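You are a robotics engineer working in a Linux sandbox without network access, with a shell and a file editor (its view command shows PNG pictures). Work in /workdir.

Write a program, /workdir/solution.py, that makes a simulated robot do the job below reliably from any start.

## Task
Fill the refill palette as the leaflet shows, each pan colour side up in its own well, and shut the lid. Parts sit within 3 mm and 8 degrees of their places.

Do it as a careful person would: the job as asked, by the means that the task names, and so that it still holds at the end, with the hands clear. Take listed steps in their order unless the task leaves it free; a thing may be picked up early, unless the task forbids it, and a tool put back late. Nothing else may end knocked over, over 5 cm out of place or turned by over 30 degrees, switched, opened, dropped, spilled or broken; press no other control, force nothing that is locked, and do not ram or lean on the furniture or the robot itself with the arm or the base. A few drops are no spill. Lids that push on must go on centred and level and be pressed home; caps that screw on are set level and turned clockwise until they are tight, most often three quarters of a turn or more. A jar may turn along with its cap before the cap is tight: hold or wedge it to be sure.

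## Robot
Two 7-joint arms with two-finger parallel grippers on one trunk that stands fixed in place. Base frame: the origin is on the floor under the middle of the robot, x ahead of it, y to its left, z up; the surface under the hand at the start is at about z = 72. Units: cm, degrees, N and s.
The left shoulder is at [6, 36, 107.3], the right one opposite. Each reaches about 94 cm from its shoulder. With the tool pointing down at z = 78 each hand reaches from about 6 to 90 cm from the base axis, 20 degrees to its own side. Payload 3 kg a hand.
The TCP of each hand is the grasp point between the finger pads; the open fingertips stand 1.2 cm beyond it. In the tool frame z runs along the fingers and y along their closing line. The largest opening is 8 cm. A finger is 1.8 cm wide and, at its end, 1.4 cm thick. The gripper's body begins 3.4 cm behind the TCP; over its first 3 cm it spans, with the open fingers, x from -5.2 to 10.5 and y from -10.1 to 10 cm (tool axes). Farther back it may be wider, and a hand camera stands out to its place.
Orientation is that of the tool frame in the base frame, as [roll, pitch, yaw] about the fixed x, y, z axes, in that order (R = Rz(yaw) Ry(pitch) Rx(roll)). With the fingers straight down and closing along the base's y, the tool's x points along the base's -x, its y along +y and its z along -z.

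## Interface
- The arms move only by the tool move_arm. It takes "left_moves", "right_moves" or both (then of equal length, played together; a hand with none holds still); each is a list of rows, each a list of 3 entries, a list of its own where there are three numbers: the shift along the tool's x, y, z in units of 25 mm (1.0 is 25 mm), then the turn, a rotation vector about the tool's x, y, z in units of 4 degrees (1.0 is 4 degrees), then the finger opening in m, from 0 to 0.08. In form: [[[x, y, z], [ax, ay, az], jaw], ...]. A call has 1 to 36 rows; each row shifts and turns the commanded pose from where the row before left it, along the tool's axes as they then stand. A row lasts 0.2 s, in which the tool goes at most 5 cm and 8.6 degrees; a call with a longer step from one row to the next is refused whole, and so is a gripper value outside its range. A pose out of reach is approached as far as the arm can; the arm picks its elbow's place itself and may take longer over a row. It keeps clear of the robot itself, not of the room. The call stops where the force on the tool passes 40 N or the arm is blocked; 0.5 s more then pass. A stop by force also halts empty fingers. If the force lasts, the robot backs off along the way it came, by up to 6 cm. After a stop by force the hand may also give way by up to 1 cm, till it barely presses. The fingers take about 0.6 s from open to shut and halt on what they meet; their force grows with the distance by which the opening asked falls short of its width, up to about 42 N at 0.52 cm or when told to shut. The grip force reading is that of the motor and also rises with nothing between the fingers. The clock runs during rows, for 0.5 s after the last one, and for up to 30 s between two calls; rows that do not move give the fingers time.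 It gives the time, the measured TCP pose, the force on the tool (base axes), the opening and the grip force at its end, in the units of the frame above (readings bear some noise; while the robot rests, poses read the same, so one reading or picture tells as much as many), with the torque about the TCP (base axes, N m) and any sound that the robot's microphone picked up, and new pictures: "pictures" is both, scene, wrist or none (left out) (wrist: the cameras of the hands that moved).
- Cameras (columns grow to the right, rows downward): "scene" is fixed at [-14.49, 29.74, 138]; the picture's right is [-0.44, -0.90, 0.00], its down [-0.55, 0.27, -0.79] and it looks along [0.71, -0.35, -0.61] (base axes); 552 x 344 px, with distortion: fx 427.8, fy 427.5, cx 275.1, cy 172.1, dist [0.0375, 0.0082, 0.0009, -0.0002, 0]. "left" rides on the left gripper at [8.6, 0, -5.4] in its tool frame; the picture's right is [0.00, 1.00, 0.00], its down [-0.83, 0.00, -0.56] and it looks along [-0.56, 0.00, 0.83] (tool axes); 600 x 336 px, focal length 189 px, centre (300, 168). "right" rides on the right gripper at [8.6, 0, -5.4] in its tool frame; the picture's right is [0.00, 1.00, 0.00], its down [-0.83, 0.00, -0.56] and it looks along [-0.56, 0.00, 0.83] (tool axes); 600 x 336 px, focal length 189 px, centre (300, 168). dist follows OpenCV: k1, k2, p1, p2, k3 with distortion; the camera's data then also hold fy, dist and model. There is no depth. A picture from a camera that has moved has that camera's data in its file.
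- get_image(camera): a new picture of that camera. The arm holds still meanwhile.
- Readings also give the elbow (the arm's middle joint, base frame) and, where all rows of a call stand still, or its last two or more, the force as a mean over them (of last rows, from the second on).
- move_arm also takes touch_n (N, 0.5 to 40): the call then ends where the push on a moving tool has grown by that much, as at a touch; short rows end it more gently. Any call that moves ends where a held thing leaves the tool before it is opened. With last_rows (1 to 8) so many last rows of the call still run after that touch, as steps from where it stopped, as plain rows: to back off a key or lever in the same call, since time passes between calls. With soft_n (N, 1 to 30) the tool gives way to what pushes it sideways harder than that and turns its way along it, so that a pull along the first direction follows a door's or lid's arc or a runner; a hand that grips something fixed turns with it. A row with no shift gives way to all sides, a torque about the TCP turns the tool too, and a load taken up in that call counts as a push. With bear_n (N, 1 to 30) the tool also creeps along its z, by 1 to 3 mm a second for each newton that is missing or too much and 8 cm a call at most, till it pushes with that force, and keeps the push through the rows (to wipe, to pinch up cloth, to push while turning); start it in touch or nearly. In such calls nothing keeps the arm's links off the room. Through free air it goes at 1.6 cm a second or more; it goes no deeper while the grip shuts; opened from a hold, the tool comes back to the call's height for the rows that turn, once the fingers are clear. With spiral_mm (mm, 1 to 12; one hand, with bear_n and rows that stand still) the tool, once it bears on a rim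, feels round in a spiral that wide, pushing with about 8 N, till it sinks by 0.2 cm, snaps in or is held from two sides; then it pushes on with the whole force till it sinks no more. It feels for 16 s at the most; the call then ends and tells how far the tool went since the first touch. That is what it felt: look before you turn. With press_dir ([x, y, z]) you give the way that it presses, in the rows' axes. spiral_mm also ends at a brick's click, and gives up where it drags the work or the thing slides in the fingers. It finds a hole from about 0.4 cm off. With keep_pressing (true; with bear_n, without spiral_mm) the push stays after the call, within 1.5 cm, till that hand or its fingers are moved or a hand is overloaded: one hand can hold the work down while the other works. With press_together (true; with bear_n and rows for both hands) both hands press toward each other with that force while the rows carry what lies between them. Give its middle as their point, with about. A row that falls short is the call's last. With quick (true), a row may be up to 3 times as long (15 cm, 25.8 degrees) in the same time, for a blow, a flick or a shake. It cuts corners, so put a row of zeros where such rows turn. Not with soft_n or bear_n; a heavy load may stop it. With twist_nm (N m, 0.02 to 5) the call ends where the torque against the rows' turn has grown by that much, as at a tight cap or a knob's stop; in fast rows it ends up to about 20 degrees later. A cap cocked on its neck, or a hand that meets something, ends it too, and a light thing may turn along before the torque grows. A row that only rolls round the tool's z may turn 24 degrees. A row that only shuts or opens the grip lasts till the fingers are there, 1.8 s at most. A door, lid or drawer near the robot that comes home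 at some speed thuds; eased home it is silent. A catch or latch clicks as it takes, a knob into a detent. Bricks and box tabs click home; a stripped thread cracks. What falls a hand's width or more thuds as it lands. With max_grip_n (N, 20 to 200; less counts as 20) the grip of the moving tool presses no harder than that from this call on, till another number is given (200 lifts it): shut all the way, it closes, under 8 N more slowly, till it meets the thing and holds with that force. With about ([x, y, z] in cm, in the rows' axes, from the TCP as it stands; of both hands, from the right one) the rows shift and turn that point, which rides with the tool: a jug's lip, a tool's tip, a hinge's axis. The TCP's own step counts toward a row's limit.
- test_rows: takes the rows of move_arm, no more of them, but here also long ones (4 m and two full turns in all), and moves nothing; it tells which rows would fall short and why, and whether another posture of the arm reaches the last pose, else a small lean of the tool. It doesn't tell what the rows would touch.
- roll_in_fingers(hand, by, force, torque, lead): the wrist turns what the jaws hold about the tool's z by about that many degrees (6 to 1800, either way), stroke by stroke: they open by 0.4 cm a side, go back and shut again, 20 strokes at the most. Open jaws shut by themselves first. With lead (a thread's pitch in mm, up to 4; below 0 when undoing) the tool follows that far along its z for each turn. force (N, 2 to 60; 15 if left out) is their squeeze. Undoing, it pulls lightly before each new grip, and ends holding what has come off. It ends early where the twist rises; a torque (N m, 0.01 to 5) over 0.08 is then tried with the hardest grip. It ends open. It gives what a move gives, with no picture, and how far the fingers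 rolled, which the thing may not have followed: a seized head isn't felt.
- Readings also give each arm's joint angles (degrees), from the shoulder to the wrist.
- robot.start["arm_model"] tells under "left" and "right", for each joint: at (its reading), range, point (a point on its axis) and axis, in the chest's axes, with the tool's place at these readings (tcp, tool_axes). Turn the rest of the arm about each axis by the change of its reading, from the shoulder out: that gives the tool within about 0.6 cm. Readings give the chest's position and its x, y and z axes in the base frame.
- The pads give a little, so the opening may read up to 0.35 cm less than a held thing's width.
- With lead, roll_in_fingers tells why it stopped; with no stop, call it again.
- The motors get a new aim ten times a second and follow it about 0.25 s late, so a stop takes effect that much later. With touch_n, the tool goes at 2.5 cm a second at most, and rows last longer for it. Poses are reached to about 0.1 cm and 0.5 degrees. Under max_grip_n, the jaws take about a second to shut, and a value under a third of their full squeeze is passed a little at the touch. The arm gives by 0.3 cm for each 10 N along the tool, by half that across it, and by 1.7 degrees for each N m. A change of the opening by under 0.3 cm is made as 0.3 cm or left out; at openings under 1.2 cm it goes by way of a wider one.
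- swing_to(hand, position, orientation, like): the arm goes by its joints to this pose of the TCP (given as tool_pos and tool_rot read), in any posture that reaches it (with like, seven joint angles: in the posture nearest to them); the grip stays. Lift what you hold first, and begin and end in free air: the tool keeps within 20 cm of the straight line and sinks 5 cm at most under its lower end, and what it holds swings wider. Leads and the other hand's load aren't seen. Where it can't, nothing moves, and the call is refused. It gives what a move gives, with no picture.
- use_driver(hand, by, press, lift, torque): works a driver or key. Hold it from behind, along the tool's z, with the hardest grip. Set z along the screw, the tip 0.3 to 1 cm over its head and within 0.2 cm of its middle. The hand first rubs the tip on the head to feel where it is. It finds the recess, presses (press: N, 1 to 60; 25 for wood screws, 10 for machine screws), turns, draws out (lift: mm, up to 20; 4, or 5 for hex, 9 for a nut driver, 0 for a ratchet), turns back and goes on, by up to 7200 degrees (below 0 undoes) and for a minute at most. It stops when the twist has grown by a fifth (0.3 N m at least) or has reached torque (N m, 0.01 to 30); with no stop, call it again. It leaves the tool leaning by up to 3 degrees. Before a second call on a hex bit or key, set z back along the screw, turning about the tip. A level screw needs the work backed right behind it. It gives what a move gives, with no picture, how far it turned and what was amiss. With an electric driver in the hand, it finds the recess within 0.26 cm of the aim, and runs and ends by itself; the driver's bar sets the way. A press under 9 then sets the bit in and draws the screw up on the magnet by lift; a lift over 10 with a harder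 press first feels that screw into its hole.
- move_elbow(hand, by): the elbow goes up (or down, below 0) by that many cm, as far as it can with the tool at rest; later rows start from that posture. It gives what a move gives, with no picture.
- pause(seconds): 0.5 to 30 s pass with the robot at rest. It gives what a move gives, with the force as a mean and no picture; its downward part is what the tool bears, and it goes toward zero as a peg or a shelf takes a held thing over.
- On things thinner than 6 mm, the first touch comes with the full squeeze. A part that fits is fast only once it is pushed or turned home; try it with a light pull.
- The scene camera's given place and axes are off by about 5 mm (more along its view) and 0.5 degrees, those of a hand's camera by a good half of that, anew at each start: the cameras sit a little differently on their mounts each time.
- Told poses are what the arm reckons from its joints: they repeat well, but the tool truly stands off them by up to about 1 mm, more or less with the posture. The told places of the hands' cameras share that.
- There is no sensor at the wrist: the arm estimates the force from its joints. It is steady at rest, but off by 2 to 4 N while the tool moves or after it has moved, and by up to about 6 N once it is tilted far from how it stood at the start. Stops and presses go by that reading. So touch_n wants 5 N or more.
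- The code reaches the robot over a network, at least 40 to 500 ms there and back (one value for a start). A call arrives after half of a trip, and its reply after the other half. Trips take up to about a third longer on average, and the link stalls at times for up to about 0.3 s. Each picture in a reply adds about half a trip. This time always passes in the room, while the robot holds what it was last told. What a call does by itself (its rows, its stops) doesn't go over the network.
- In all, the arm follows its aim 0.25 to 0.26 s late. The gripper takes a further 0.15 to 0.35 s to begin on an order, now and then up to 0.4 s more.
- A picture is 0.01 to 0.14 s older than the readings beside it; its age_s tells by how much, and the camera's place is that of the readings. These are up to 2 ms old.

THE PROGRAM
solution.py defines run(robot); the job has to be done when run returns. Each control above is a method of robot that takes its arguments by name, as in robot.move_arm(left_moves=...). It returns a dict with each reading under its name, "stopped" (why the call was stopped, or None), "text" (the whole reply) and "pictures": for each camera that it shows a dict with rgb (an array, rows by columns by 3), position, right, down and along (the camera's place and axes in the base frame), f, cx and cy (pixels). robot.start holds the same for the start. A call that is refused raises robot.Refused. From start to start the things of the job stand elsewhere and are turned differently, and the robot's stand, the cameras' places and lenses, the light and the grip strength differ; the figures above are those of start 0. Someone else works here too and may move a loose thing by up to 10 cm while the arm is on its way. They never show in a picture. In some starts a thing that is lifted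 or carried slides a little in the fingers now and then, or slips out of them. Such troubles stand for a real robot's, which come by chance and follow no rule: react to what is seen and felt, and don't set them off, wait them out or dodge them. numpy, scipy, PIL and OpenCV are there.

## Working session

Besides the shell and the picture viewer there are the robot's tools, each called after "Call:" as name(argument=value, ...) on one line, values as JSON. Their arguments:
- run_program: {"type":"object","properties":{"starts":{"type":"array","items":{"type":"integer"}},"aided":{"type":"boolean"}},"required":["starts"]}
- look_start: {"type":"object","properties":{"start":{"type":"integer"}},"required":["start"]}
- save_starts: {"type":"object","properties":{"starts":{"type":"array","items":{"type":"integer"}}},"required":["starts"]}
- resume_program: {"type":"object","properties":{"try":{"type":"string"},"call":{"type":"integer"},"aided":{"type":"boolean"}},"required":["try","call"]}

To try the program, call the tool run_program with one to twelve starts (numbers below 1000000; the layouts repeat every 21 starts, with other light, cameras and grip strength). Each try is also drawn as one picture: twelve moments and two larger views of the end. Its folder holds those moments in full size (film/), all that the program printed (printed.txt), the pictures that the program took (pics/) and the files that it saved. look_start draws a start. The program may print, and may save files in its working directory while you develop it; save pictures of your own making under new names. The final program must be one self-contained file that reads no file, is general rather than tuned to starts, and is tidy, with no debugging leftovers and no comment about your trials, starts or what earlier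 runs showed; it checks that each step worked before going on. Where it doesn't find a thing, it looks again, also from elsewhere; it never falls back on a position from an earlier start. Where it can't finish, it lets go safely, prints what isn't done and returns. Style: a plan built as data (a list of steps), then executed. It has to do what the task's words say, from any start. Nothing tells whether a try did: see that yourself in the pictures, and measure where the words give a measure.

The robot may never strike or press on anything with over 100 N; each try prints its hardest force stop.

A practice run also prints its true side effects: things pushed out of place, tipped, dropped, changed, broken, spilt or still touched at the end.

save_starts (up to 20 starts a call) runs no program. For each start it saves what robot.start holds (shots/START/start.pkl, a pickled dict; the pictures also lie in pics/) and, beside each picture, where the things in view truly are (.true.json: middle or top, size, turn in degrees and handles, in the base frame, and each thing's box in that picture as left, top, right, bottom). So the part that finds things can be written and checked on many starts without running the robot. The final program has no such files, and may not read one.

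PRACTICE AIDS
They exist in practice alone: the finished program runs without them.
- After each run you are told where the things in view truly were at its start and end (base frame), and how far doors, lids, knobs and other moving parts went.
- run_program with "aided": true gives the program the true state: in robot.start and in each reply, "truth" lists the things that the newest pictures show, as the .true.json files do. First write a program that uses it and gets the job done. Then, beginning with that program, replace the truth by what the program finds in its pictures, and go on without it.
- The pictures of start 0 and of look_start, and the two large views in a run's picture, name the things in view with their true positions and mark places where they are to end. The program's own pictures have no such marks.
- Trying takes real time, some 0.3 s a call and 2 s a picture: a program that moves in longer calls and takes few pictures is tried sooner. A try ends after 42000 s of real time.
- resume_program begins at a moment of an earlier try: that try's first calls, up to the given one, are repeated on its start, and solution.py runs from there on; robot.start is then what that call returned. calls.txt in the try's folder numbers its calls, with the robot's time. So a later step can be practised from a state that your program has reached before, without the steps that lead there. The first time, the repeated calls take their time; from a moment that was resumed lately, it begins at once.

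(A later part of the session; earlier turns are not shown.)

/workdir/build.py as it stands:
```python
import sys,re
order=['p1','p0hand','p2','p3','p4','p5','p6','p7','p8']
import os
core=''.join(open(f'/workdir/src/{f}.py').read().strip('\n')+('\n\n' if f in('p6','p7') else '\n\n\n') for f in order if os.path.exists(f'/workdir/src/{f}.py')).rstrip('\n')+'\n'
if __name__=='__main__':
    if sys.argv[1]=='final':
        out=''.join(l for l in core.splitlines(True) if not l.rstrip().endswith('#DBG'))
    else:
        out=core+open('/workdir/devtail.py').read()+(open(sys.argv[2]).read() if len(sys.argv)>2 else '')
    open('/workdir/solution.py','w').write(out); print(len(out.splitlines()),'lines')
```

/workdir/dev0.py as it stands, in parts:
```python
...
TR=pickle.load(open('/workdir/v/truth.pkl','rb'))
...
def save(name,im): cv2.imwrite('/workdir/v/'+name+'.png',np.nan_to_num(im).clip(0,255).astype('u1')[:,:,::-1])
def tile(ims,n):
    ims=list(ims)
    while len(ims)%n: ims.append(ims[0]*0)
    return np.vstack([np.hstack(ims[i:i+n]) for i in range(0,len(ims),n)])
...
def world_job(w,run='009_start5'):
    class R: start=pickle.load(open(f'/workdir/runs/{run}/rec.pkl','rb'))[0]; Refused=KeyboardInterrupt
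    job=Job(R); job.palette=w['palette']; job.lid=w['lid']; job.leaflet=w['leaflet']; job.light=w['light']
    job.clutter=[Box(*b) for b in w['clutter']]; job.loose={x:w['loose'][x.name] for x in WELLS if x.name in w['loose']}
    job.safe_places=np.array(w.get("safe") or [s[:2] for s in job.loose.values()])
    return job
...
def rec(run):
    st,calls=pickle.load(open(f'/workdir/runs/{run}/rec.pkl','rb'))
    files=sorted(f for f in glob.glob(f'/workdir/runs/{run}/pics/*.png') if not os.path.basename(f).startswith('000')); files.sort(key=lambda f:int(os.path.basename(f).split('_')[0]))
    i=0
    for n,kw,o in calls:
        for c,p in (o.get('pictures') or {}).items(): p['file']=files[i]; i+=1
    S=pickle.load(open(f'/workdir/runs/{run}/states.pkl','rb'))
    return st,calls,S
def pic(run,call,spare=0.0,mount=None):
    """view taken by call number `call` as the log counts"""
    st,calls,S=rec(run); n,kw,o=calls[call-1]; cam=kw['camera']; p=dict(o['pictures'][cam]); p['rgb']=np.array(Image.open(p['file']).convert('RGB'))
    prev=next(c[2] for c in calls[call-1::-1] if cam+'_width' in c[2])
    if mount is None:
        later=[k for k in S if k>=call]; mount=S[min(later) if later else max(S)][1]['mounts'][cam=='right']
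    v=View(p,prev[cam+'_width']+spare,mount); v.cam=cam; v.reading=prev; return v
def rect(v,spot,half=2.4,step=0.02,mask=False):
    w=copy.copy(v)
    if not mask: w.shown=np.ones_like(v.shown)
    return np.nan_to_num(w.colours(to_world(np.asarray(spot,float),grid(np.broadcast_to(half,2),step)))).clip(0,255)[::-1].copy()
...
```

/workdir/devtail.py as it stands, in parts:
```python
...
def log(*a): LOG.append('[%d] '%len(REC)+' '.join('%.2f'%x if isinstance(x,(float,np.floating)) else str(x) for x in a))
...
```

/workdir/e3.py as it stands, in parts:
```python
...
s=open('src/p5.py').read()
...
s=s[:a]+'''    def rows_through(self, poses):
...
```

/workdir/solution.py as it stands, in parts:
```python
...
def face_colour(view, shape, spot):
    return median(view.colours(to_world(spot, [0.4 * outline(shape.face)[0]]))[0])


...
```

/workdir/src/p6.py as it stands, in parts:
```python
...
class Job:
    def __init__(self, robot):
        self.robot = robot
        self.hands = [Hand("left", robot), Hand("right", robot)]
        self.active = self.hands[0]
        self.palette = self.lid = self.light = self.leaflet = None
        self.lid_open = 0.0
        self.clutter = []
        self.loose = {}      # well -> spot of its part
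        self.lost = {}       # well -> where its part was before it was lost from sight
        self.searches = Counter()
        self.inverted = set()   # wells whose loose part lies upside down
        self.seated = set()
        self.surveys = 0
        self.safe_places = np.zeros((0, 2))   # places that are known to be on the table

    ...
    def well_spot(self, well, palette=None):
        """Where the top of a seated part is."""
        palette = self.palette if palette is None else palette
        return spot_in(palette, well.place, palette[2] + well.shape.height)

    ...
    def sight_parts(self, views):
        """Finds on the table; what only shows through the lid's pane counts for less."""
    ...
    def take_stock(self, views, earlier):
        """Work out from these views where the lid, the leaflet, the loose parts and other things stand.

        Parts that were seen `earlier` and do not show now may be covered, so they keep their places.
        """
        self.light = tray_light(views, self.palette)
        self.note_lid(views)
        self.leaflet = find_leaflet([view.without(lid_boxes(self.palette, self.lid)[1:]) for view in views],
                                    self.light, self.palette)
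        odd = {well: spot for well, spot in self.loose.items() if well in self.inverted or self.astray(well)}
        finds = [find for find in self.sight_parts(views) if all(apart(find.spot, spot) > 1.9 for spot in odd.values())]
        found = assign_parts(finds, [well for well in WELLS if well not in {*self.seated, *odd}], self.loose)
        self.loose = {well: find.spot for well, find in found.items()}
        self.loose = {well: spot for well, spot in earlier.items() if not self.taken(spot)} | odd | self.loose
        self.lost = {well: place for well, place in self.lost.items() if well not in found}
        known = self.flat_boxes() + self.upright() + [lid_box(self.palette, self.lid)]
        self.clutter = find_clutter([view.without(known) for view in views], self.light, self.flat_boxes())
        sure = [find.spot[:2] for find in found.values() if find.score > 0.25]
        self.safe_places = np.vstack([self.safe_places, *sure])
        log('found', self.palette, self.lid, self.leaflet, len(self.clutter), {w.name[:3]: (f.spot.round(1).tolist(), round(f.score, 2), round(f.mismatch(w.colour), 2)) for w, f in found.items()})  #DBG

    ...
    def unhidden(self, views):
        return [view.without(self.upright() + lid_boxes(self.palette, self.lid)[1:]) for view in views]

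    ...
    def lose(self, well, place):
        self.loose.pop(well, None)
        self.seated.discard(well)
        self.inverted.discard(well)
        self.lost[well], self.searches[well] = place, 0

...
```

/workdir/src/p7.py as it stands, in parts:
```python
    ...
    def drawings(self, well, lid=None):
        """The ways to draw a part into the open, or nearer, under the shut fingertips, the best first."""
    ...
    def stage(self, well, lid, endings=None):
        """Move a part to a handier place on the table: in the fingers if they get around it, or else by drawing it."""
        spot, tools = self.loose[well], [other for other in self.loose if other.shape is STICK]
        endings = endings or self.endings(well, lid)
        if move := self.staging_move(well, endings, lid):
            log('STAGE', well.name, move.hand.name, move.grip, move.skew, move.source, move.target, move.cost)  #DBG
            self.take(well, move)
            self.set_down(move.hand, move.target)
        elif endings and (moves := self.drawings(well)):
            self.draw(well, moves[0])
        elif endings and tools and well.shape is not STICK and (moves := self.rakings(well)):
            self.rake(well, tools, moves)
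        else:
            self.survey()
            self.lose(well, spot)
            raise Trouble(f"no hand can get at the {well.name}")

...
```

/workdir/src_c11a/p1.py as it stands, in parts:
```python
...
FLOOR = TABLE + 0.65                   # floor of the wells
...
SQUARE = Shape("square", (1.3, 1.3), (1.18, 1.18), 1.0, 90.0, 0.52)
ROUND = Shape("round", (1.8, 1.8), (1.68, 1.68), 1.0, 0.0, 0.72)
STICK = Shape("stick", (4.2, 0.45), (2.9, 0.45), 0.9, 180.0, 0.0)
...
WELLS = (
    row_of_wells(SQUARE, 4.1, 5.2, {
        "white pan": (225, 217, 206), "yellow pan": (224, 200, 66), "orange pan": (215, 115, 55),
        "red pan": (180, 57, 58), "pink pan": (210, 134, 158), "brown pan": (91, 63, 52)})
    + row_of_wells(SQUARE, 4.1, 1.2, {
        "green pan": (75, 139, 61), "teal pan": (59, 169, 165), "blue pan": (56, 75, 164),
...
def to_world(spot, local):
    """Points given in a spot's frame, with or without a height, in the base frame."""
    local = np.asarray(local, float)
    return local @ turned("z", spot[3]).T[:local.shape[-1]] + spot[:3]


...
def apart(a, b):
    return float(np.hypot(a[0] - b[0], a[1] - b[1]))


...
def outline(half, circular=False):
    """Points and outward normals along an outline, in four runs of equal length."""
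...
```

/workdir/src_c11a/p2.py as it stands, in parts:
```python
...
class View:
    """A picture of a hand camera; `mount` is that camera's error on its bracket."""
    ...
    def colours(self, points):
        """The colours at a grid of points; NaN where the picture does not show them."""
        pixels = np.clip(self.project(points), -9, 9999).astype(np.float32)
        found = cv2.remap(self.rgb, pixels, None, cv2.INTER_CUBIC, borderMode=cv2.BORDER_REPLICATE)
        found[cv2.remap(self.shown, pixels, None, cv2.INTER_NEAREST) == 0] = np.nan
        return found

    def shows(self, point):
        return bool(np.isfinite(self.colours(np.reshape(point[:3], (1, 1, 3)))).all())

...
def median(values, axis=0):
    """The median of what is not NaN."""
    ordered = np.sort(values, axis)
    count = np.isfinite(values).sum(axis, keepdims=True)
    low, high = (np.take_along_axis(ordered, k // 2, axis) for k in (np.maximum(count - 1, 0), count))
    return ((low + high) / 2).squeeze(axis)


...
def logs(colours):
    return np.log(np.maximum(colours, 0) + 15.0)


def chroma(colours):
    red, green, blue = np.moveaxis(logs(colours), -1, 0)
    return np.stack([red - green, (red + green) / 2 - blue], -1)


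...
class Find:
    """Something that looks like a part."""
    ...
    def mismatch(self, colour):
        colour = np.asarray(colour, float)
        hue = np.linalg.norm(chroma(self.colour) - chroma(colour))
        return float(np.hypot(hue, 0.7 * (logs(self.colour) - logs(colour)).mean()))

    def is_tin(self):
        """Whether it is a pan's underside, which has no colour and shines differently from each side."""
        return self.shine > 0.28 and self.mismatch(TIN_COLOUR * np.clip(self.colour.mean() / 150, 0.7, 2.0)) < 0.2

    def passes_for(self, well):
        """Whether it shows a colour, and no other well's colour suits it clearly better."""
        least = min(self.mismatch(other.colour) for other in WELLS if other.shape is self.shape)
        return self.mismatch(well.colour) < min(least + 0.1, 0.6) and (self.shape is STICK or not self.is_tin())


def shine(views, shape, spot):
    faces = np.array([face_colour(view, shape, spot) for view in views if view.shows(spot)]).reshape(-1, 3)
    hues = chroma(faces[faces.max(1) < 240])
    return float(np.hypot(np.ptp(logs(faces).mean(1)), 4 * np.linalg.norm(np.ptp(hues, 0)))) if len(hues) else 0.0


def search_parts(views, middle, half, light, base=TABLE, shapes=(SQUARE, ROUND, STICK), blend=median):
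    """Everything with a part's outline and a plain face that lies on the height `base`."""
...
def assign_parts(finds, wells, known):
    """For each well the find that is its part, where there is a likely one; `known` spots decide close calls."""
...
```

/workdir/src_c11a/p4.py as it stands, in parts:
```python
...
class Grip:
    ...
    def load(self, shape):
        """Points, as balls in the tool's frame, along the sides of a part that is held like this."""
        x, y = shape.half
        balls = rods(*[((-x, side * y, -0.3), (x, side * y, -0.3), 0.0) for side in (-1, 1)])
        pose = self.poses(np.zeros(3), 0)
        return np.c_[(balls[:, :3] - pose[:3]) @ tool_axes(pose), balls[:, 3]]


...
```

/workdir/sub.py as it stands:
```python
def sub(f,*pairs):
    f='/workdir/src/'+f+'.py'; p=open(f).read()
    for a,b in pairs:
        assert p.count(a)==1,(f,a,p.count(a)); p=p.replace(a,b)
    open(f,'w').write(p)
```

View /workdir/v/a.png

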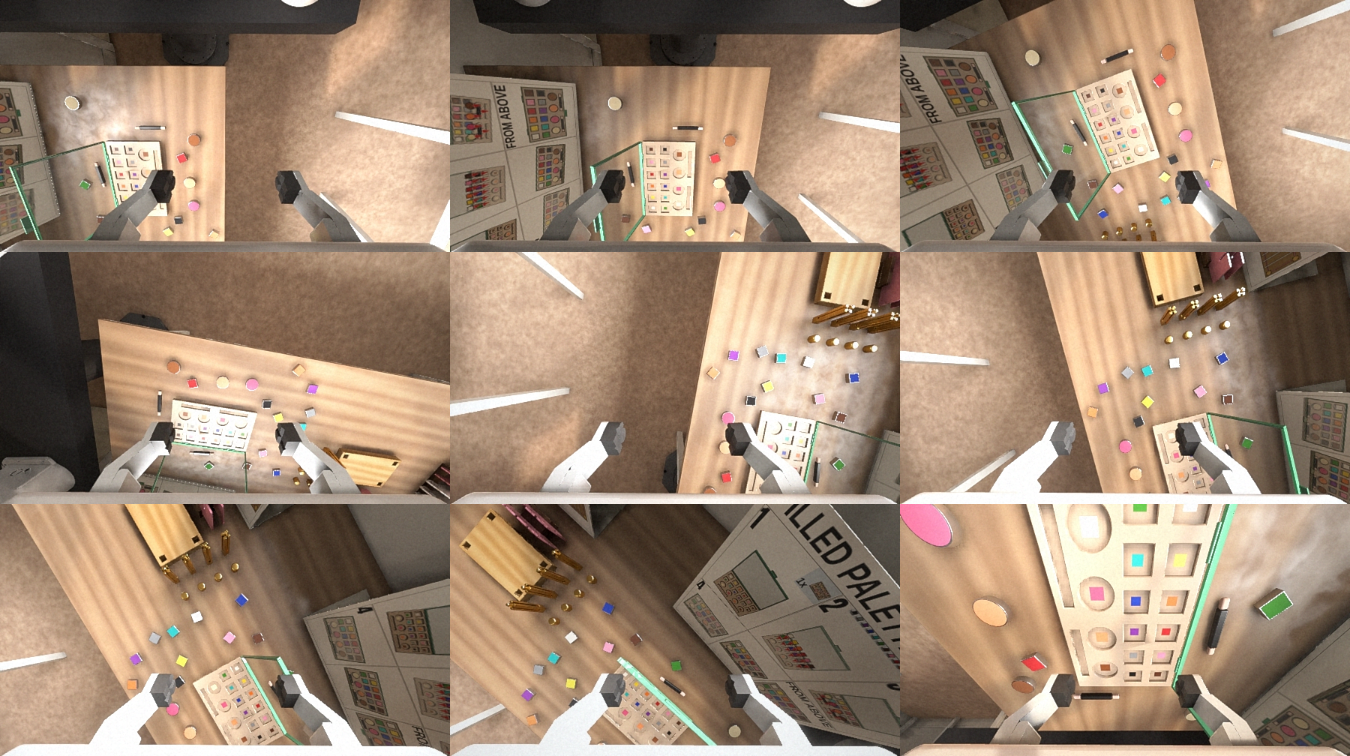

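```bash
cd /workdir && cat > t55.py <<'E'
from dev0 import *
import json,glob,re
from multiprocessing import Pool
def one(run):
    try:
        st,calls,S=rec(run)
        ks=[k for k in S if S[k][1]['lid'] is not None]
        k=min(ks); s=S[k][1]
        ids=[i+1 for i,c in enumerate(calls[:k]) if c[0]=='get_image']
        if len(ids)<10 or len(ids)>16: return None
        V=[pic(run,c) for c in ids]
        job=world_job(s,run); job.light=s['light']
        finds=job.sight_parts(V)
        out=[]
        for f in finds:
            around=outline(np.add(f.shape.half,1.1),f.shape is not STICK)[0]
            out.append((f.shape.name,f.spot,f.score,f.colour,f.shine,f.shade))
        return run,out,s['light'],s['loose']
    except Exception as e: return None
if __name__=='__main__':
    runs={}
    for d in sorted(glob.glob('runs/*/states.pkl')):
        r=d.split('/')[1]; n=int(r.split('start')[1])
        if 'STEP raise the hands' in open(f'runs/{r}/log.txt').readline(): runs[n]=r
    print(len(runs))
    with Pool(2) as p: R=[r for r in p.map(one,list(runs.values()),1) if r]
    pickle.dump(R,open('v/finds.pkl','wb')); print(len(R))
E
cat > t52.py <<'E'
from sub import sub
sub('p2',("""    shine: float          # how much that differs from view to view
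""","""    shine: float          # how much that differs from view to view
    shade: float          # how brightly it is really lit
"""),
("""                finds.append(Find(shape, spot, float(best[row, column]), face / shade, shine(views, shape, spot)))
""","""                finds.append(Find(shape, spot, best[row, column], face / shade, shine(views, shape, spot), shade))
"""))
E
python t52.py; grep -n "Find(" src/*.py; OMP_NUM_THREADS=1 OPENBLAS_NUM_THREADS=1 timeout 570 python t55.py; python -c "
import pickle;T=pickle.load(open('/workdir/v/truth.pkl','rb'));print(type(T),list(T)[:25]);print(str(T[list(T)[0]])[:400])"
```

```text
src/p2.py:317:                finds.append(Find(shape, spot, best[row, column], face / shade, shine(views, shape, spot), shade))
76
63
<class 'dict'> [0, 1, 2, 3, 4, 5, 6, 7, 8, 9, 10, 11, 12, 13, 14, 15, 16, 17, 18, 19]
{'refill': {'name': 'refill palette', 'centre': [53.1, -4.4, 72.6], 'size': [25.6, 15.2, 1.2], 'yaw': 106.0, 'tilt': 0, 'foot_top_z': [72.0, 73.1]}, 'white': {'name': 'white eyeshadow pan', 'centre': [70.2, 9.7, 72.5], 'size': [2.6, 2.6, 1.0], 'yaw': -114.0, 'tilt': 0, 'foot_top_z': [72.0, 73.0]}, 'yellow': {'name': 'yellow eyeshadow pan', 'centre': [76.2, 5.7, 72.5], 'size': [2.6, 2.6, 1.0], 'yaw
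```

```bash
cd /workdir && cat > t56.py <<'E'
from dev0 import *
R=pickle.load(open('v/finds.pkl','rb')); SH={s.name:s for s in (SQUARE,ROUND,STICK)}
PANS=[w for w in WELLS if w.shape is not STICK]
# true places by layout: median of what the runs found, checked against the truth
place={}
for lay in range(21):
    rs=[r for r in R if int(r[0].split('start')[1])%21==lay]
    for w in PANS:
        key=w.name.split()[0]
        if lay in TR and key in TR[lay]: place[lay,w]=np.array(TR[lay][key]['centre'])
        else:
            ps=[r[3][w.name] for r in rs if w.name in r[3]]
            if ps: place[lay,w]=np.median(ps,0)
D=[]; F={}
for run,out,light,loose in R:
    lay=int(run.split('start')[1])%21; fs=[Find(SH[o[0]],*o[1:]) for o in out]; F[run]=(lay,fs)
    for w in PANS:
        near=[f for f in fs if f.shape is w.shape and apart(f.spot,place[lay,w])<0.8]
        if near: D.append((run,w,max(near,key=lambda f:f.score)))
        else: print('missed',run,w.name)
def evaluate(mm,verbose=False):
    Find.mismatch=mm
    own=np.array([f.mismatch(w.colour) for r,w,f in D]); oth=np.array([min(f.mismatch(o.colour) for o in PANS if o is not w and o.shape is w.shape) for r,w,f in D])
    bad=[]
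    for run,(lay,fs) in F.items():
        a=assign_parts(fs,WELLS,{})
        bad+=[(run,w.name,w in a) for w in PANS if w not in a or apart(a[w].spot,place[lay,w])>0.8]
    k=np.argsort(-own)[:6]
    print('own %.3f 95%% %.3f max %.2f margin min %.2f 1%% %.2f'%(own.mean(),np.percentile(own,95),own.max(),(oth-own).min(),np.percentile(oth-own,1)),bad)
    if verbose:
        for i in k: print('  ',D[i][0],D[i][1].name,D[i][2].colour.round(),round(D[i][2].shade,2),round(own[i],2),round(oth[i],2),round(D[i][2].score,2))
        for i in np.argsort(oth-own)[:5]: print(' m',D[i][0],D[i][1].name,D[i][2].colour.round(),round(D[i][2].shade,2),round(own[i],2),round(oth[i],2))
def model(k,knee,top=255):
    def mm(self,colour):
        lit=np.multiply(colour,self.shade)
        colour=np.minimum(lit+k*max(lit.max()-knee,0),top)/self.shade
        hue=np.linalg.norm(chroma(self.colour)-chroma(colour))
        return float(np.hypot(hue,0.7*(logs(self.colour)-logs(colour)).mean()))
    return mm
if __name__=='__main__':
    print(len(D),np.percentile([f.shade for _,_,f in D],[0,5,50,95,99,100]))
    evaluate(model(0,255,999),True)
    for k,knee in ((0,255),(0.3,200),(0.4,225),(0.55,225),(0.55,240),(0.7,250),(0.9,255)):
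        print(k,knee,end=' '); evaluate(model(k,knee),(k,knee)==(0.55,225))
E
python t56.py
```

```text
1008 [0.33 0.65 0.97 1.3  1.41 1.62]
own 0.113 95% 0.231 max 0.65 margin min -0.39 1% -0.01 [('042_start113', 'orange pan', False)]
   042_start113 orange pan [173. 140. 101.] 1.49 0.65 0.41 0.43
   040_start98 yellow pan [190. 198. 124.] 1.29 0.64 0.39 0.62
   038_start92 yellow pan [182. 176. 114.] 1.37 0.63 0.39 0.49
   038_start92 orange pan [183. 136.  97.] 1.35 0.57 0.42 0.39
   042_start113 peach blush [192. 171. 139.] 1.34 0.54 0.14 0.55
   032_start68 yellow pan [188. 186. 107.] 1.37 0.53 0.49 0.55
 m 042_start113 peach blush [192. 171. 139.] 1.34 0.54 0.14
 m 040_start98 yellow pan [190. 198. 124.] 1.29 0.64 0.39
 m 038_start92 yellow pan [182. 176. 114.] 1.37 0.63 0.39
 m 042_start113 orange pan [173. 140. 101.] 1.49 0.65 0.41
 m 032_start68 pink pan [182. 164. 177.] 1.42 0.33 0.18
0 255 own 0.110 95% 0.223 max 0.57 margin min -0.18 1% 0.02 []
0.3 200 own 0.104 95% 0.211 max 0.37 margin min -0.01 1% 0.06 []
0.4 225 own 0.105 95% 0.206 max 0.37 margin min -0.01 1% 0.06 []
0.55 225 own 0.104 95% 0.205 max 0.37 margin min -0.01 1% 0.06 []
   040_start99 orange pan [287. 134.  46.] 0.48 0.37 0.65 0.33
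   032_start73 yellow pan [210. 185.  65.] 1.29 0.33 0.38 0.41
   038_start85 orange pan [299. 140.  53.] 0.54 0.32 0.62 0.4
   040_start104 yellow pan [214. 209.  98.] 1.05 0.31 0.63 0.57
   040_start107 orange pan [274. 129.  48.] 0.51 0.31 0.62 0.36
   040_start99 yellow pan [221. 216.  99.] 1.03 0.3 0.63 0.53
 m 032_start74 bronzer [178. 111.  72.] 0.54 0.16 0.15
 m 032_start73 white pan [199. 179. 185.] 1.36 0.1 0.1
 m 040_start101 grey pan [175. 173. 168.] 0.83 0.15 0.15
 m 032_start68 grey pan [161. 161. 161.] 1.3 0.11 0.13
 m 032_start74 grey pan [169. 172. 173.] 0.84 0.15 0.18
0.55 240 own 0.106 95% 0.208 max 0.37 margin min -0.01 1% 0.06 []
0.7 250 own 0.106 95% 0.210 max 0.40 margin min -0.01 1% 0.06 []
0.9 255 own 0.106 95% 0.211 max 0.42 margin min -0.01 1% 0.06 []
```

```bash
cd /workdir && cat > t52.py <<'E'
from sub import sub
sub('p2',("""        colour = np.asarray(colour, float)
        hue =""","""        \"\"\"How unlike a colour it is; in strong light the camera washes bright colours out.\"\"\"
        lit = np.multiply(colour, self.shade)
        colour = np.minimum(lit + 0.4 * max(lit.max() - 215, 0), 255) / self.shade
        hue ="""))
sub('p6',("""        self.inverted = set()   # wells whose loose part lies upside down
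""","""        self.inverted = set()   # wells whose loose part lies upside down
        self.faint = set()      # wells whose loose part has only shown faintly, from afar
"""),
("""        sure = [find.spot[:2] for find in found.values() if find.score > 0.25]
        self.safe_places = np.vstack([self.safe_places, *sure])
""","""        self.faint = {well for well, find in found.items() if find.score < 0.25}
        sure = [find.spot[:2] for well, find in found.items() if well not in self.faint]
        self.safe_places = np.vstack([self.safe_places, *sure])
"""),
("""        self.seated.discard(well)
        self.inverted.discard(well)
""","""        for wells in (self.seated, self.inverted, self.faint):
            wells.discard(well)
"""))
sub('p7',("""        elif endings and (moves := self.drawings(well)):
""","""        elif well in self.faint:    # the fingertips would come down on it blindly, so it needs a closer look
            self.lose(well, spot)
        elif endings and (moves := self.drawings(well)):
"""))
E
python t52.py; cat > t57.py <<'E'
from t56 import *
from multiprocessing import Pool
NEW=Find.mismatch; OLD=model(0,255,999)
def one(run):
    try:
        st,calls,S=rec(run)
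        k=[k for k in S if S[k][0]=='see every part in its well'][0]; k2=[k for k in S if S[k][0]=='shut the lid'][0]; s=S[k2][1]
    except Exception: return []
    ids=[i+1 for i,c in enumerate(calls) if c[0]=='get_image' and i>=k][:4]
    job=world_job(s,run); job.light=s['light']; V=job.unhidden([pic(run,c) for c in ids]); out=[]
    for w in PANS:
        top=job.well_spot(w); vs=[v for v in V if v.shows(top)]
        if len(vs)<2: continue
        fs=search_parts(vs,top,(0.5,0.5),job.light,FLOOR,(w.shape,))
        if not fs: continue
        f=fs[0]; row=[run,w.name,round(f.shade,2)]
        for m in (OLD,NEW):
            Find.mismatch=m; own=f.mismatch(w.colour)
            row+=[round(own,2),round(min(f.mismatch(o.colour) for o in PANS if o is not w and o.shape is w.shape)-own,2),f.passes_for(w)]
        out.append(row)
    return out
if __name__=='__main__':
    evaluate(NEW)
    print('real but faint',[(r,w.name,round(f.score,2)) for r,w,f in D if f.score<0.25])
    with Pool(2) as p: X=sum(p.map(one,[r[0] for r in R],1),[])
    print(len(X))
    for o in (3,6): print(max(x[o] for x in X),min(x[o+1] for x in X),[x for x in X if not x[o+2]])
    for x in sorted(X,key=lambda x:x[7])[:8]: print(x)
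E
OMP_NUM_THREADS=1 OPENBLAS_NUM_THREADS=1 timeout 570 python t57.py
```

```text
own 0.104 95% 0.207 max 0.37 margin min -0.01 1% 0.06 []
real but faint []
960
0.43 -0.11 [['025_start15', 'grey pan', 0.64, 0.06, 0.2, False, 0.06, 0.2, False], ['031_start56', 'grey pan', 0.8, 0.07, 0.19, False, 0.07, 0.19, False], ['032_start58', 'grey pan', 0.91, 0.07, 0.16, False, 0.07, 0.16, False], ['042_start113', 'peach blush', 1.32, 0.38, -0.11, False, 0.07, 0.37, True]]
0.41 0.05 [['025_start15', 'grey pan', 0.64, 0.06, 0.2, False, 0.06, 0.2, False], ['031_start56', 'grey pan', 0.8, 0.07, 0.19, False, 0.07, 0.19, False], ['032_start58', 'grey pan', 0.91, 0.07, 0.16, False, 0.07, 0.16, False]]
['032_start57', 'grey pan', 0.91, 0.13, 0.05, True, 0.13, 0.05, True]
['040_start107', 'grey pan', 1.0, 0.14, 0.06, True, 0.14, 0.07, True]
['040_start101', 'bronzer', 1.0, 0.11, 0.08, True, 0.11, 0.1, True]
['032_start66', 'grey pan', 0.91, 0.1, 0.11, True, 0.1, 0.11, True]
['040_start101', 'grey pan', 0.99, 0.1, 0.1, True, 0.1, 0.11, True]
['025_start19', 'grey pan', 1.12, 0.11, 0.1, True, 0.11, 0.12, True]
['031_start44', 'grey pan', 0.85, 0.12, 0.12, True, 0.12, 0.12, True]
['032_start74', 'grey pan', 0.83, 0.1, 0.12, True, 0.1, 0.12, True]
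```

```bash
cd /workdir && for r in 025_start15 031_start56 032_start58; do echo $r; grep -E "seated.* grey|FOUND grey|TURN|TROUBLE" runs/$r/log.txt | cut -c1-150; done; grep -n "shine\|is_tin" runs/032_start58/solution.py | cut -c1-160; cat > t58.py <<'E'
from t56 import *
ims=[]
for run in ('025_start15','031_start56','032_start58'):
    st,calls,S=rec(run)
    k=[k for k in S if S[k][0]=='see every part in its well'][0]; k2=[k for k in S if S[k][0]=='shut the lid'][0]; s=S[k2][1]
    ids=[i+1 for i,c in enumerate(calls) if c[0]=='get_image' and i>=k][:4]
    job=world_job(s,run); job.light=s['light']; V=job.unhidden([pic(run,c) for c in ids]); w=WN['grey']; top=job.well_spot(w)
    print(run,[face_colour(v,SQUARE,top).round().tolist() for v in V],shine(V,SQUARE,top))
    ims+=[rect(v,top,3.6,0.04) for v in V]
save('a',tile(ims,4))
E
python t58.py
```

```text
025_start15
[333] TROUBLE set the purple pan into its well it lay otherwise than it had seemed
[344] TROUBLE set the purple pan into its well the part slipped out
[451] TROUBLE set the second applicator into its well the part slipped out
[604] seated finds grey pan [(0.41, 0.06)]
[610] seated finds grey pan [(0.49, 0.08)]
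[610] seated? grey pan [-0.07 -0.02 -0.09] -0.03 0.64 3 True
[610] FOUND grey pan [ 42.    -4.09  73.65 190.66] 72.65 False
031_start56
[548] seated finds grey pan [(0.57, 0.07)]
[555] seated finds grey pan [(0.55, 0.09)]
[555] seated? grey pan [-0.07  0.   -0.04] 0.01 0.64 3 True
[555] FOUND grey pan [ 60.35   1.51  73.65 229.18] 72.65 False
032_start58
[245] TROUBLE set the blue pan into its well it was not where it had been
[332] seated finds grey pan [(0.53, 0.05)]
[332] seated? grey pan [ 0.05  0.   -0.08] -0.04 0.64 3 True
[616] seated finds grey pan [(0.52, 0.08)]
[622] seated finds grey pan [(0.58, 0.06)]
[622] seated? grey pan [-0.07  0.05 -0.05] -0.03 0.67 3 True
478:    shine: float          # how much that differs from view to view
485:    def is_tin(self):
486:        """Whether it is a pan's underside, which has no colour and shines differently from each side."""
487:        return self.shine > 0.28 and self.mismatch(TIN_COLOUR * np.clip(self.colour.mean() / 150, 0.7, 2.0)) < 0.2
492:        return self.mismatch(well.colour) < min(least + 0.1, 0.6) and (self.shape is STICK or not self.is_tin())
495:def shine(views, shape, spot):
548:                finds.append(Find(shape, spot, float(best[row, column]), face / shade, shine(views, shape, spot)))
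1590:        flaws |= {find: 0.25 for find in finds if find.is_tin() and shape is not STICK}
1596:            log('candidate', inverted, find.spot, find.score, flaws[find], find.shine, spot, highest, fit)  #DBG
025_start15 [[112.0, 107.0, 102.0], [84.0, 80.0, 74.0], [121.0, 115.0, 110.0], [85.0, 80.0, 74.0]] 0.3465333580970764
031_start56 [[119.0, 124.0, 132.0], [106.0, 111.0, 118.0], [89.0, 93.0, 100.0], [128.0, 133.0, 141.0]] 0.3124040365219116
032_start58 [[170.0, 169.0, 160.0], [114.0, 115.0, 112.0], [152.0, 150.0, 142.0], [133.0, 132.0, 124.0]] 0.3777126371860504
```

View /workdir/v/a.png

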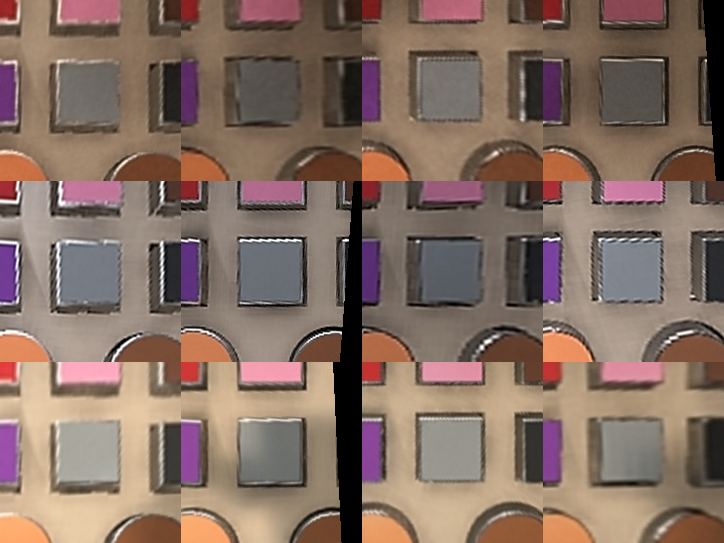

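```bash
cd /workdir && cat > t59.py <<'E'
from t56 import *
import glob,re
def both(V,shape,spot):
    V=[v for v in V if v.shows(spot)]
    around=to_world(spot,outline(np.add(shape.half,1.1),True)[0][None])
    faces=np.array([face_colour(v,shape,spot) for v in V]); g=np.array([median(v.colours(around)[0]) for v in V])
    hues=chroma(faces[faces.max(1)<240]); h=4*np.linalg.norm(np.ptp(hues,0)) if len(hues) else 0
    a,b=np.ptp(logs(faces).mean(1)),np.ptp((logs(faces)-logs(g)).mean(1))
    return np.array([len(V),a,b,h,np.hypot(a,h),np.hypot(min(a,b),h)])
for f in sorted(glob.glob('runs/*/log.txt')):
    run=f.split('/')[1]
    for l in open(f):
        m=re.match(r'\[(\d+)\] FOUND (\w+)[^\[]*\[([^\]]*)\] \S+ True',l)
        if m:
            try:
                st,calls,S=rec(run); k=int(m[1]); spot=np.array(m[3].split(),float); w=WN[m[2]]
                ids=[i+1 for i,c in enumerate(calls[:k]) if c[0]=='get_image'][-3:]
                print('tin',run,k,w.name,both([pic(run,c) for c in ids],w.shape,spot))
            except Exception as e: print(run,repr(e)[:60])
X=[]
for run,*_ in R:
    try:
        st,calls,S=rec(run)
        k=[k for k in S if S[k][0]=='see every part in its well'][0]; k2=[k for k in S if S[k][0]=='shut the lid'][0]; s=S[k2][1]
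    except Exception: continue
    ids=[i+1 for i,c in enumerate(calls) if c[0]=='get_image' and i>=k][:4]
    job=world_job(s,run); V=[pic(run,c) for c in ids]
    for n in ('grey','white'): X.append((both(V,SQUARE,job.well_spot(WN[n])),run,n))
for x in sorted(X,key=lambda x:-x[0][4])[:12]: print(x)
print(np.sort([x[0][5] for x in X])[-8:])
print('loose grey/white taken for tin',[(r,w.name,round(f.shine,2)) for r,w,f in D if f.is_tin()].__len__(),len(R))
E
python t59.py
```

```text
015_start18 IndexError('list index out of range')
015_start18 IndexError('list index out of range')
015_start18 IndexError('list index out of range')
015_start18 IndexError('list index out of range')
015_start18 IndexError('list index out of range')
015_start18 IndexError('list index out of range')
015_start18 IndexError('list index out of range')
015_start18 IndexError('list index out of range')
015_start18 IndexError('list index out of range')
015_start18 IndexError('list index out of range')
016_start2 IndexError('list index out of range')
016_start2 IndexError('list index out of range')
016_start2 IndexError('list index out of range')
(array([4.  , 0.34, 0.1 , 0.16, 0.38, 0.19]), '032_start58', 'grey')
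(array([4.  , 0.32, 0.1 , 0.13, 0.35, 0.16]), '025_start15', 'grey')
(array([4.  , 0.31, 0.07, 0.02, 0.31, 0.07]), '031_start56', 'grey')
(array([4.  , 0.22, 0.08, 0.17, 0.28, 0.19]), '038_start93', 'grey')
(array([4.  , 0.27, 0.1 , 0.03, 0.27, 0.1 ]), '038_start94', 'grey')
(array([4.  , 0.26, 0.09, 0.05, 0.27, 0.1 ]), '031_start55', 'grey')
(array([3.  , 0.22, 0.08, 0.14, 0.26, 0.16]), '038_start88', 'white')
(array([4.  , 0.24, 0.06, 0.02, 0.24, 0.06]), '038_start95', 'grey')
(array([4.  , 0.22, 0.08, 0.07, 0.23, 0.11]), '031_start50', 'grey')
(array([4.  , 0.2 , 0.08, 0.12, 0.23, 0.14]), '040_start96', 'grey')
(array([4.  , 0.22, 0.09, 0.04, 0.23, 0.09]), '026_start22', 'grey')
(array([4.  , 0.21, 0.07, 0.07, 0.22, 0.1 ]), '031_start44', 'grey')
[0.16 0.17 0.17 0.18 0.19 0.19 0.21 0.22]
loose grey/white taken for tin 11 63
```

```bash
cd /workdir && grep -l "candidate True" runs/*/log.txt | xargs grep -l -E "TURN|FOUND.*True" ; cat > t60.py <<'E'
exec(open('t59.py').read().split('for f in sorted')[0])
import json
for run in ('015_start18','016_start2'):
    st,calls=pickle.load(open(f'runs/{run}/rec.pkl','rb')); S=pickle.load(open(f'runs/{run}/states.pkl','rb'))
    fs=glob.glob(f'runs/{run}/pics/*.json'); J={f:json.load(open(f)) for f in fs}
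    print(run,len(fs),sum(c[0]=='get_image' for c in calls))
    def view(i):
        cam=calls[i][1]['camera']; p=dict(calls[i][2]['pictures'][cam])
        c=[f for f in J if np.allclose(J[f]['position'],p['position'],atol=0.011) and np.allclose(J[f]['right'],p['right'],atol=2e-4)]
        if not c: return None
        p['rgb']=np.array(Image.open(c[0][:-5]+'.png').convert('RGB')); return View(p,8.0,S[max(S)][1]['mounts'][cam=='right'] if S else np.zeros(6))
    for l in open(f'runs/{run}/log.txt'):
        m=re.match(r'\[(\d+)\] FOUND (\w+)[^\[]*\[([^\]]*)\] \S+ True',l)
        if m:
            k=int(m[1]); V=[view(i) for i in [i for i,c in enumerate(calls[:k]) if c[0]=='get_image'][-3:]]
            if None in V: print('no pics'); continue
            print('tin',run,k,m[2],both(V,WN[m[2]].shape,np.array(m[3].split(),float)))
E
python t60.py
```

```text
runs/015_start18/log.txt
runs/016_start2/log.txt
015_start18 0 85
no pics
no pics
no pics
no pics
no pics
no pics
no pics
no pics
no pics
no pics
016_start2 0 83
no pics
no pics
no pics
```

```bash
cd /workdir && cat xres.py; echo ------; cat xflip.py; grep -E "STEP" runs/042_start113/log.txt | head -8;  grep -E "STEP" runs/040_start99/log.txt | sed -n '4,8p'
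```

```text
def restore(robot,run,call):
    S=pickle.load(open(f'/workdir/runs/{run}/states.pkl','rb')); w=S[max(k for k in S if k<=call)][1]
    job=Job(robot); keep('job',job); job.palette=w['palette']; job.lid=w['lid']; job.lid_open=w['lid_open']; job.leaflet=w['leaflet']; job.light=w['light']
    job.clutter=[Box(*b) for b in w['clutter']]; job.loose={x:w['loose'][x.name] for x in WELLS if x.name in w['loose']}
    job.safe_places=np.array(w['safe']); job.seated={x for x in WELLS if x.name in w['seated']}
    for h,m in zip(job.hands,w['mounts']): h.mount=m; h.calibrated=True; h.jaw=h.width
    job.active=min(job.hands,key=lambda h:h.pose[2])
    return job
WN={w.name.split()[0]:w for w in WELLS}
------

WN={w.name.split()[0]:w for w in WELLS}
_fit_part=fit_part; PRETEND=[False]; LEAVE=('red','rose')
def fit_part(view,shape,spot,reach=0.4,swing=8.0,inverted=False): return _fit_part(view,shape,spot,reach,swing,inverted and not PRETEND[0])
_topple=Job.topple
def topple(s,well,spot,*a):
    if PRETEND[0] and well.name.split()[0] in LEAVE: s.lose(well,spot); log('STANDING',well.name,spot)
    else: _topple(s,well,spot,*a)
Job.topple=topple
def spoil(job,well):
    PRETEND[0]=True; job.inverted.add(well)
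    try:
        for _ in range(3):
            m=job.direct_move(well,job.loose[well],job.endings(well))
            if m: job.turn_over(well,m); break
            job.stage(well,job.lid)
    finally: PRETEND[0]=False
PLAN=PLAN[:3]+[s for n in ('red','rose','grey','white','highlighter') for s in (Step('spoil '+n,spoil,(WN[n],),tries=1),Step('fill '+n,Job.fill,(WN[n],),tries=2))]
CAP=520
[0] STEP raise the hands
[6] STEP find the palette and its parts
[32] STEP calibrate the right hand's camera
[46] STEP set the white pan into its well
[99] STEP set the yellow pan into its well
[118] STEP set the orange pan into its well
[213] STEP set the red pan into its well
[227] STEP set the pink pan into its well
[44] STEP set the white pan into its well
[72] STEP set the yellow pan into its well
[111] STEP set the orange pan into its well
[215] STEP set the red pan into its well
[251] STEP set the pink pan into its well
```

```bash
cd /workdir && cat > t52.py <<'E'
from sub import sub
sub('p2',("""    faces = np.array([face_colour(view, shape, spot) for view in views if view.shows(spot)]).reshape(-1, 3)
    hues = chroma(faces[faces.max(1) < 240])
    return float(np.hypot(np.ptp(logs(faces).mean(1)), 4 * np.linalg.norm(np.ptp(hues, 0)))) if len(hues) else 0.0
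""","""    \"\"\"How much a face changes from view to view, other than along with the ground around it, as in a shadow.\"\"\"
    ring = to_world(spot, outline(np.add(shape.half, 1.1), True)[0][None])
    pairs = [(face_colour(view, shape, spot), median(view.colours(ring)[0])) for view in views if view.shows(spot)]
    faces, grounds = np.reshape(pairs, (-1, 2, 3)).swapaxes(0, 1)
    hues = chroma(faces[faces.max(1) < 240])
    if not len(hues):
        return 0.0
    brightness = min(np.ptp((logs(faces) - ground).mean(1)) for ground in (0, logs(grounds)))
    return float(np.hypot(brightness, 4 * np.linalg.norm(np.ptp(hues, 0))))
"""))
E
python t52.py && sed -i 's/def fit_part(view,shape,spot,reach=0.4,swing=8.0,inverted=False): return _fit_part(view,shape,spot,reach,swing,inverted and not PRETEND\[0\])/def fit_part(view,shape,spot,reach=0.4,swing=8.0,inverted=False,sides=2.4): return _fit_part(view,shape,spot,reach,swing,inverted and not PRETEND[0],sides)/; s/CAP=520/CAP=700/' xflip.py && python build.py dev xflip.py
```

```text
2231 lines
```

Call:
run_program(starts=[113,99,109])

```text
start 113: the program ran to its end; ended at 1234 s after 583 calls; force stops 0; side effects: none; picture: runs/043_start113/film.png
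truly, at the start (base frame, cm): refill palette middle [57.9, -6.0, 72.6], turned 180.0 degrees; white eyeshadow pan middle [86.0, -8.7, 72.5], turned -8.0 degrees; yellow eyeshadow pan middle [77.5, 1.0, 72.5], turned -57.0 degrees; orange eyeshadow pan middle [78.6, 16.5, 72.5], turned -120.0 degrees; red eyeshadow pan middle [50.3, 7.4, 72.5], turned -158.0 degrees; pink eyeshadow pan middle [76.6, -13.7, 72.5], turned 21.0 degrees; brown eyeshadow pan middle [72.6, -20.5, 72.5], turned 82.0 degrees; green eyeshadow pan middle [59.4, -22.8, 72.5], turned -128.0 degrees; teal eyeshadow pan middle [85.8, -1.0, 72.5], turned -170.0 degrees; blue eyeshadow pan middle [83.9, -21.7, 72.5], turned 16.0 degrees; purple eyeshadow pan middle [84.3, 11.9, 72.5], turned -88.0 degrees; grey eyeshadow pan middle [86.7, 4.3, 72.5], turned -58.0 degrees; black eyeshadow pan middle [72.8, 4.8, 72.5], turned 98.0 degrees; highlighter pan middle [34.5, -20.4, 72.5], turned 87.0 degrees; rose blush pan middle [66.9, 10.1, 72.5], turned 33.0 degrees; peach blush pan middle [58.6, 9.3, 72.5], turned 80.0 degrees
truly, at the end (base frame, cm): refill palette middle [58.0, -6.0, 72.6], turned 180.0 degrees; white eyeshadow pan middle [68.2, -11.1, 73.2], turned 0.0 degrees; yellow eyeshadow pan middle [77.5, 1.0, 72.5], turned -57.0 degrees; orange eyeshadow pan middle [78.6, 16.5, 72.5], turned -120.0 degrees; red eyeshadow pan middle [55.9, -11.1, 73.2], turned 180.0 degrees; pink eyeshadow pan middle [76.6, -13.7, 72.5], turned 21.0 degrees; brown eyeshadow pan middle [72.6, -20.5, 72.5], turned 82.0 degrees; green eyeshadow pan middle [59.4, -22.8, 72.5], turned -128.0 degrees; teal eyeshadow pan middle [85.8, -1.2, 72.5], turned -171.0 degrees; blue eyeshadow pan middle [83.9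, -21.7, 72.5], turned 16.0 degrees; purple eyeshadow pan middle [84.3, 11.9, 72.5], turned -88.0 degrees; grey eyeshadow pan middle [51.8, -7.1, 73.2], turned 180.0 degrees; black eyeshadow pan middle [72.8, 4.8, 72.5], turned 98.0 degrees; highlighter pan middle [66.7, -3.0, 73.1], turned -72.0 degrees; rose blush pan middle [60.9, -3.0, 73.1], turned 33.0 degrees; peach blush pan middle [58.6, 9.3, 72.5], turned 80.0 degrees
Not done: spoil highlighter (the left hand was stopped: stopped in row 2 (left hand): the force on the tool changed by as much as was asked; the commanded pose now lies on the row's line, as far along as the tool got).
583 calls; slips 0 troubles 3 []

start 99: the program ran to its end; ended at 965 s after 497 calls; force stops 0; side effects: none; picture: runs/043_start99/film.png
truly, at the start (base frame, cm): refill palette middle [47.0, -2.1, 72.6], turned -170.0 degrees; white eyeshadow pan middle [72.1, 4.3, 72.5], turned 8.0 degrees; yellow eyeshadow pan middle [61.9, 15.2, 72.5], turned 100.0 degrees; orange eyeshadow pan middle [48.1, -18.5, 72.5], turned -103.0 degrees; red eyeshadow pan middle [70.3, -17.0, 72.5], turned -76.0 degrees; pink eyeshadow pan middle [64.8, -16.9, 72.5], turned -62.0 degrees; brown eyeshadow pan middle [65.9, 6.1, 72.5], turned 173.0 degrees; green eyeshadow pan middle [75.4, -3.0, 72.5], turned 156.0 degrees; teal eyeshadow pan middle [76.9, -17.5, 72.5], turned 105.0 degrees; blue eyeshadow pan middle [65.3, -8.7, 72.5], turned -66.0 degrees; purple eyeshadow pan middle [80.2, -11.1, 72.5], turned 63.0 degrees; grey eyeshadow pan middle [82.1, 8.1, 72.5], turned -136.0 degrees; black eyeshadow pan middle [59.0, -17.4, 72.5], turned 120.0 degrees; highlighter pan middle [28.2, 4.6, 72.5], turned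 -19.0 degrees; rose blush pan middle [28.8, -9.0, 72.5], turned 78.0 degrees; peach blush pan middle [37.2, 14.4, 72.5], turned 36.0 degrees
truly, at the end (base frame, cm): refill palette middle [47.0, -2.0, 72.6], turned -170.0 degrees; white eyeshadow pan middle [58.0, -5.2, 73.2], turned -80.0 degrees; yellow eyeshadow pan middle [61.9, 15.2, 72.5], turned 100.0 degrees; red eyeshadow pan middle [45.9, -7.4, 73.2], turned -80.0 degrees; pink eyeshadow pan middle [64.8, -16.9, 72.5], turned -62.0 degrees; brown eyeshadow pan middle [65.9, 6.1, 72.5], turned 173.0 degrees; green eyeshadow pan middle [75.4, -3.0, 72.5], turned 156.0 degrees; teal eyeshadow pan middle [76.9, -17.5, 72.5], turned 105.0 degrees; blue eyeshadow pan middle [65.3, -8.7, 72.5], turned -66.0 degrees; purple eyeshadow pan middle [80.2, -11.1, 72.5], turned 63.0 degrees; grey eyeshadow pan middle [41.2, -4.2, 73.2], turned -170.0 degrees; black eyeshadow pan middle [59.0, -17.4, 72.5], turned 120.0 degrees; highlighter pan middle [55.0, 2.5, 73.1], turned -41.0 degrees; rose blush pan middle [49.3, 1.5, 73.1], turned 160.0 degrees; peach blush pan middle [37.2, 14.4, 72.5], turned 36.0 degrees; bronzer pan middle [50.0, 14.6, 72.5], turned 39.0 degrees
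Not done: spoil red (it lay otherwise than it had seemed).
Not done: spoil rose (it lay otherwise than it had seemed).
497 calls; slips 0 troubles 3 []

start 109: the program ran to its end; ended at 1003 s after 471 calls; force stops 0; side effects: none; picture: runs/043_start109/film.png
truly, at the start (base frame, cm): refill palette middle [47.2, -12.6, 72.6], turned -85.0 degrees; white eyeshadow pan middle [65.8, 9.1, 72.5], turned 166.0 degrees; yellow eyeshadow pan middle [62.4, -10.3, 72.5], turned -140.0 degrees; orange eyeshadow pan middle [79.6, -22.8, 72.5], turned -79.0 degrees; red eyeshadow pan middle [75.7, -7.4, 72.5], turned -84.0 degrees; pink eyeshadow pan middle [61.8, -23.7, 72.5], turned -179.0 degrees; brown eyeshadow pan middle [78.7, 15.1, 72.5], turned 25.0 degrees; green eyeshadow pan middle [65.3, -2.0, 72.5], turned 102.0 degrees; teal eyeshadow pan middle [77.6, 7.7, 72.5], turned 43.0 degrees; blue eyeshadow pan middle [60.8, 8.3, 72.5], turned -84.0 degrees; purple eyeshadow pan middle [61.5, 2.9, 72.5], turned 104.0 degrees; grey eyeshadow pan middle [61.2, 14.5, 72.5], turned 93.0 degrees; black eyeshadow pan middle [85.2, 12.3, 72.5], turned -38.0 degrees; highlighter pan middle [47.0, 6.8, 72.5], turned 160.0 degrees; rose blush pan middle [40.0, 6.1, 72.5], turned 92.0 degrees; peach blush pan middle [32.6, -22.4, 72.5], turned 123.0 degrees
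truly, at the end (base frame, cm): refill palette middle [47.1, -12.6, 72.6], turned -85.0 degrees; white eyeshadow pan middle [51.5, -1.9, 73.2], turned -175.0 degrees; yellow eyeshadow pan middle [62.4, -10.3, 72.5], turned -140.0 degrees; orange eyeshadow pan middle [79.6, -22.8, 72.5], turned -79.0 degrees; red eyeshadow pan middle [52.5, -14.2, 73.2], turned 94.0 degrees; pink eyeshadow pan middle [61.8, -23.7, 72.5], turned -179.0 degrees; brown eyeshadow pan middle [78.7, 15.1, 72.5], turned 25.0 degrees; green eyeshadow pan middle [65.3, -2.0, 72.5], turned 102.0 degrees; teal eyeshadow pan middle [77.6, 7.7, 72.5], turned 43.0 degrees; blue eyeshadow pan middle [60.8, 8.3, 72.5], turned -84.0 degrees; purple eyeshadow pan middle [61.5, 2.9, 72.5], turned 104.0 degrees; grey eyeshadow pan middle [48.8, -18.6, 73.2], turned 5.0 degrees; black eyeshadow pan middle [85.2, 12.3, 72.5], turned -38.0 degrees; highlighter pan middle [43.5, -4.1, 73.1], turned -148.0 degrees; rose blush pan middle [43.9, -9.9, 73.1], turned -154.0 degrees; peach blush pan middle [32.6, -22.4, 72.5], turned 123.0 degrees
The palette is filled and its lid is shut.
471 calls; slips 0 troubles 0 []
```

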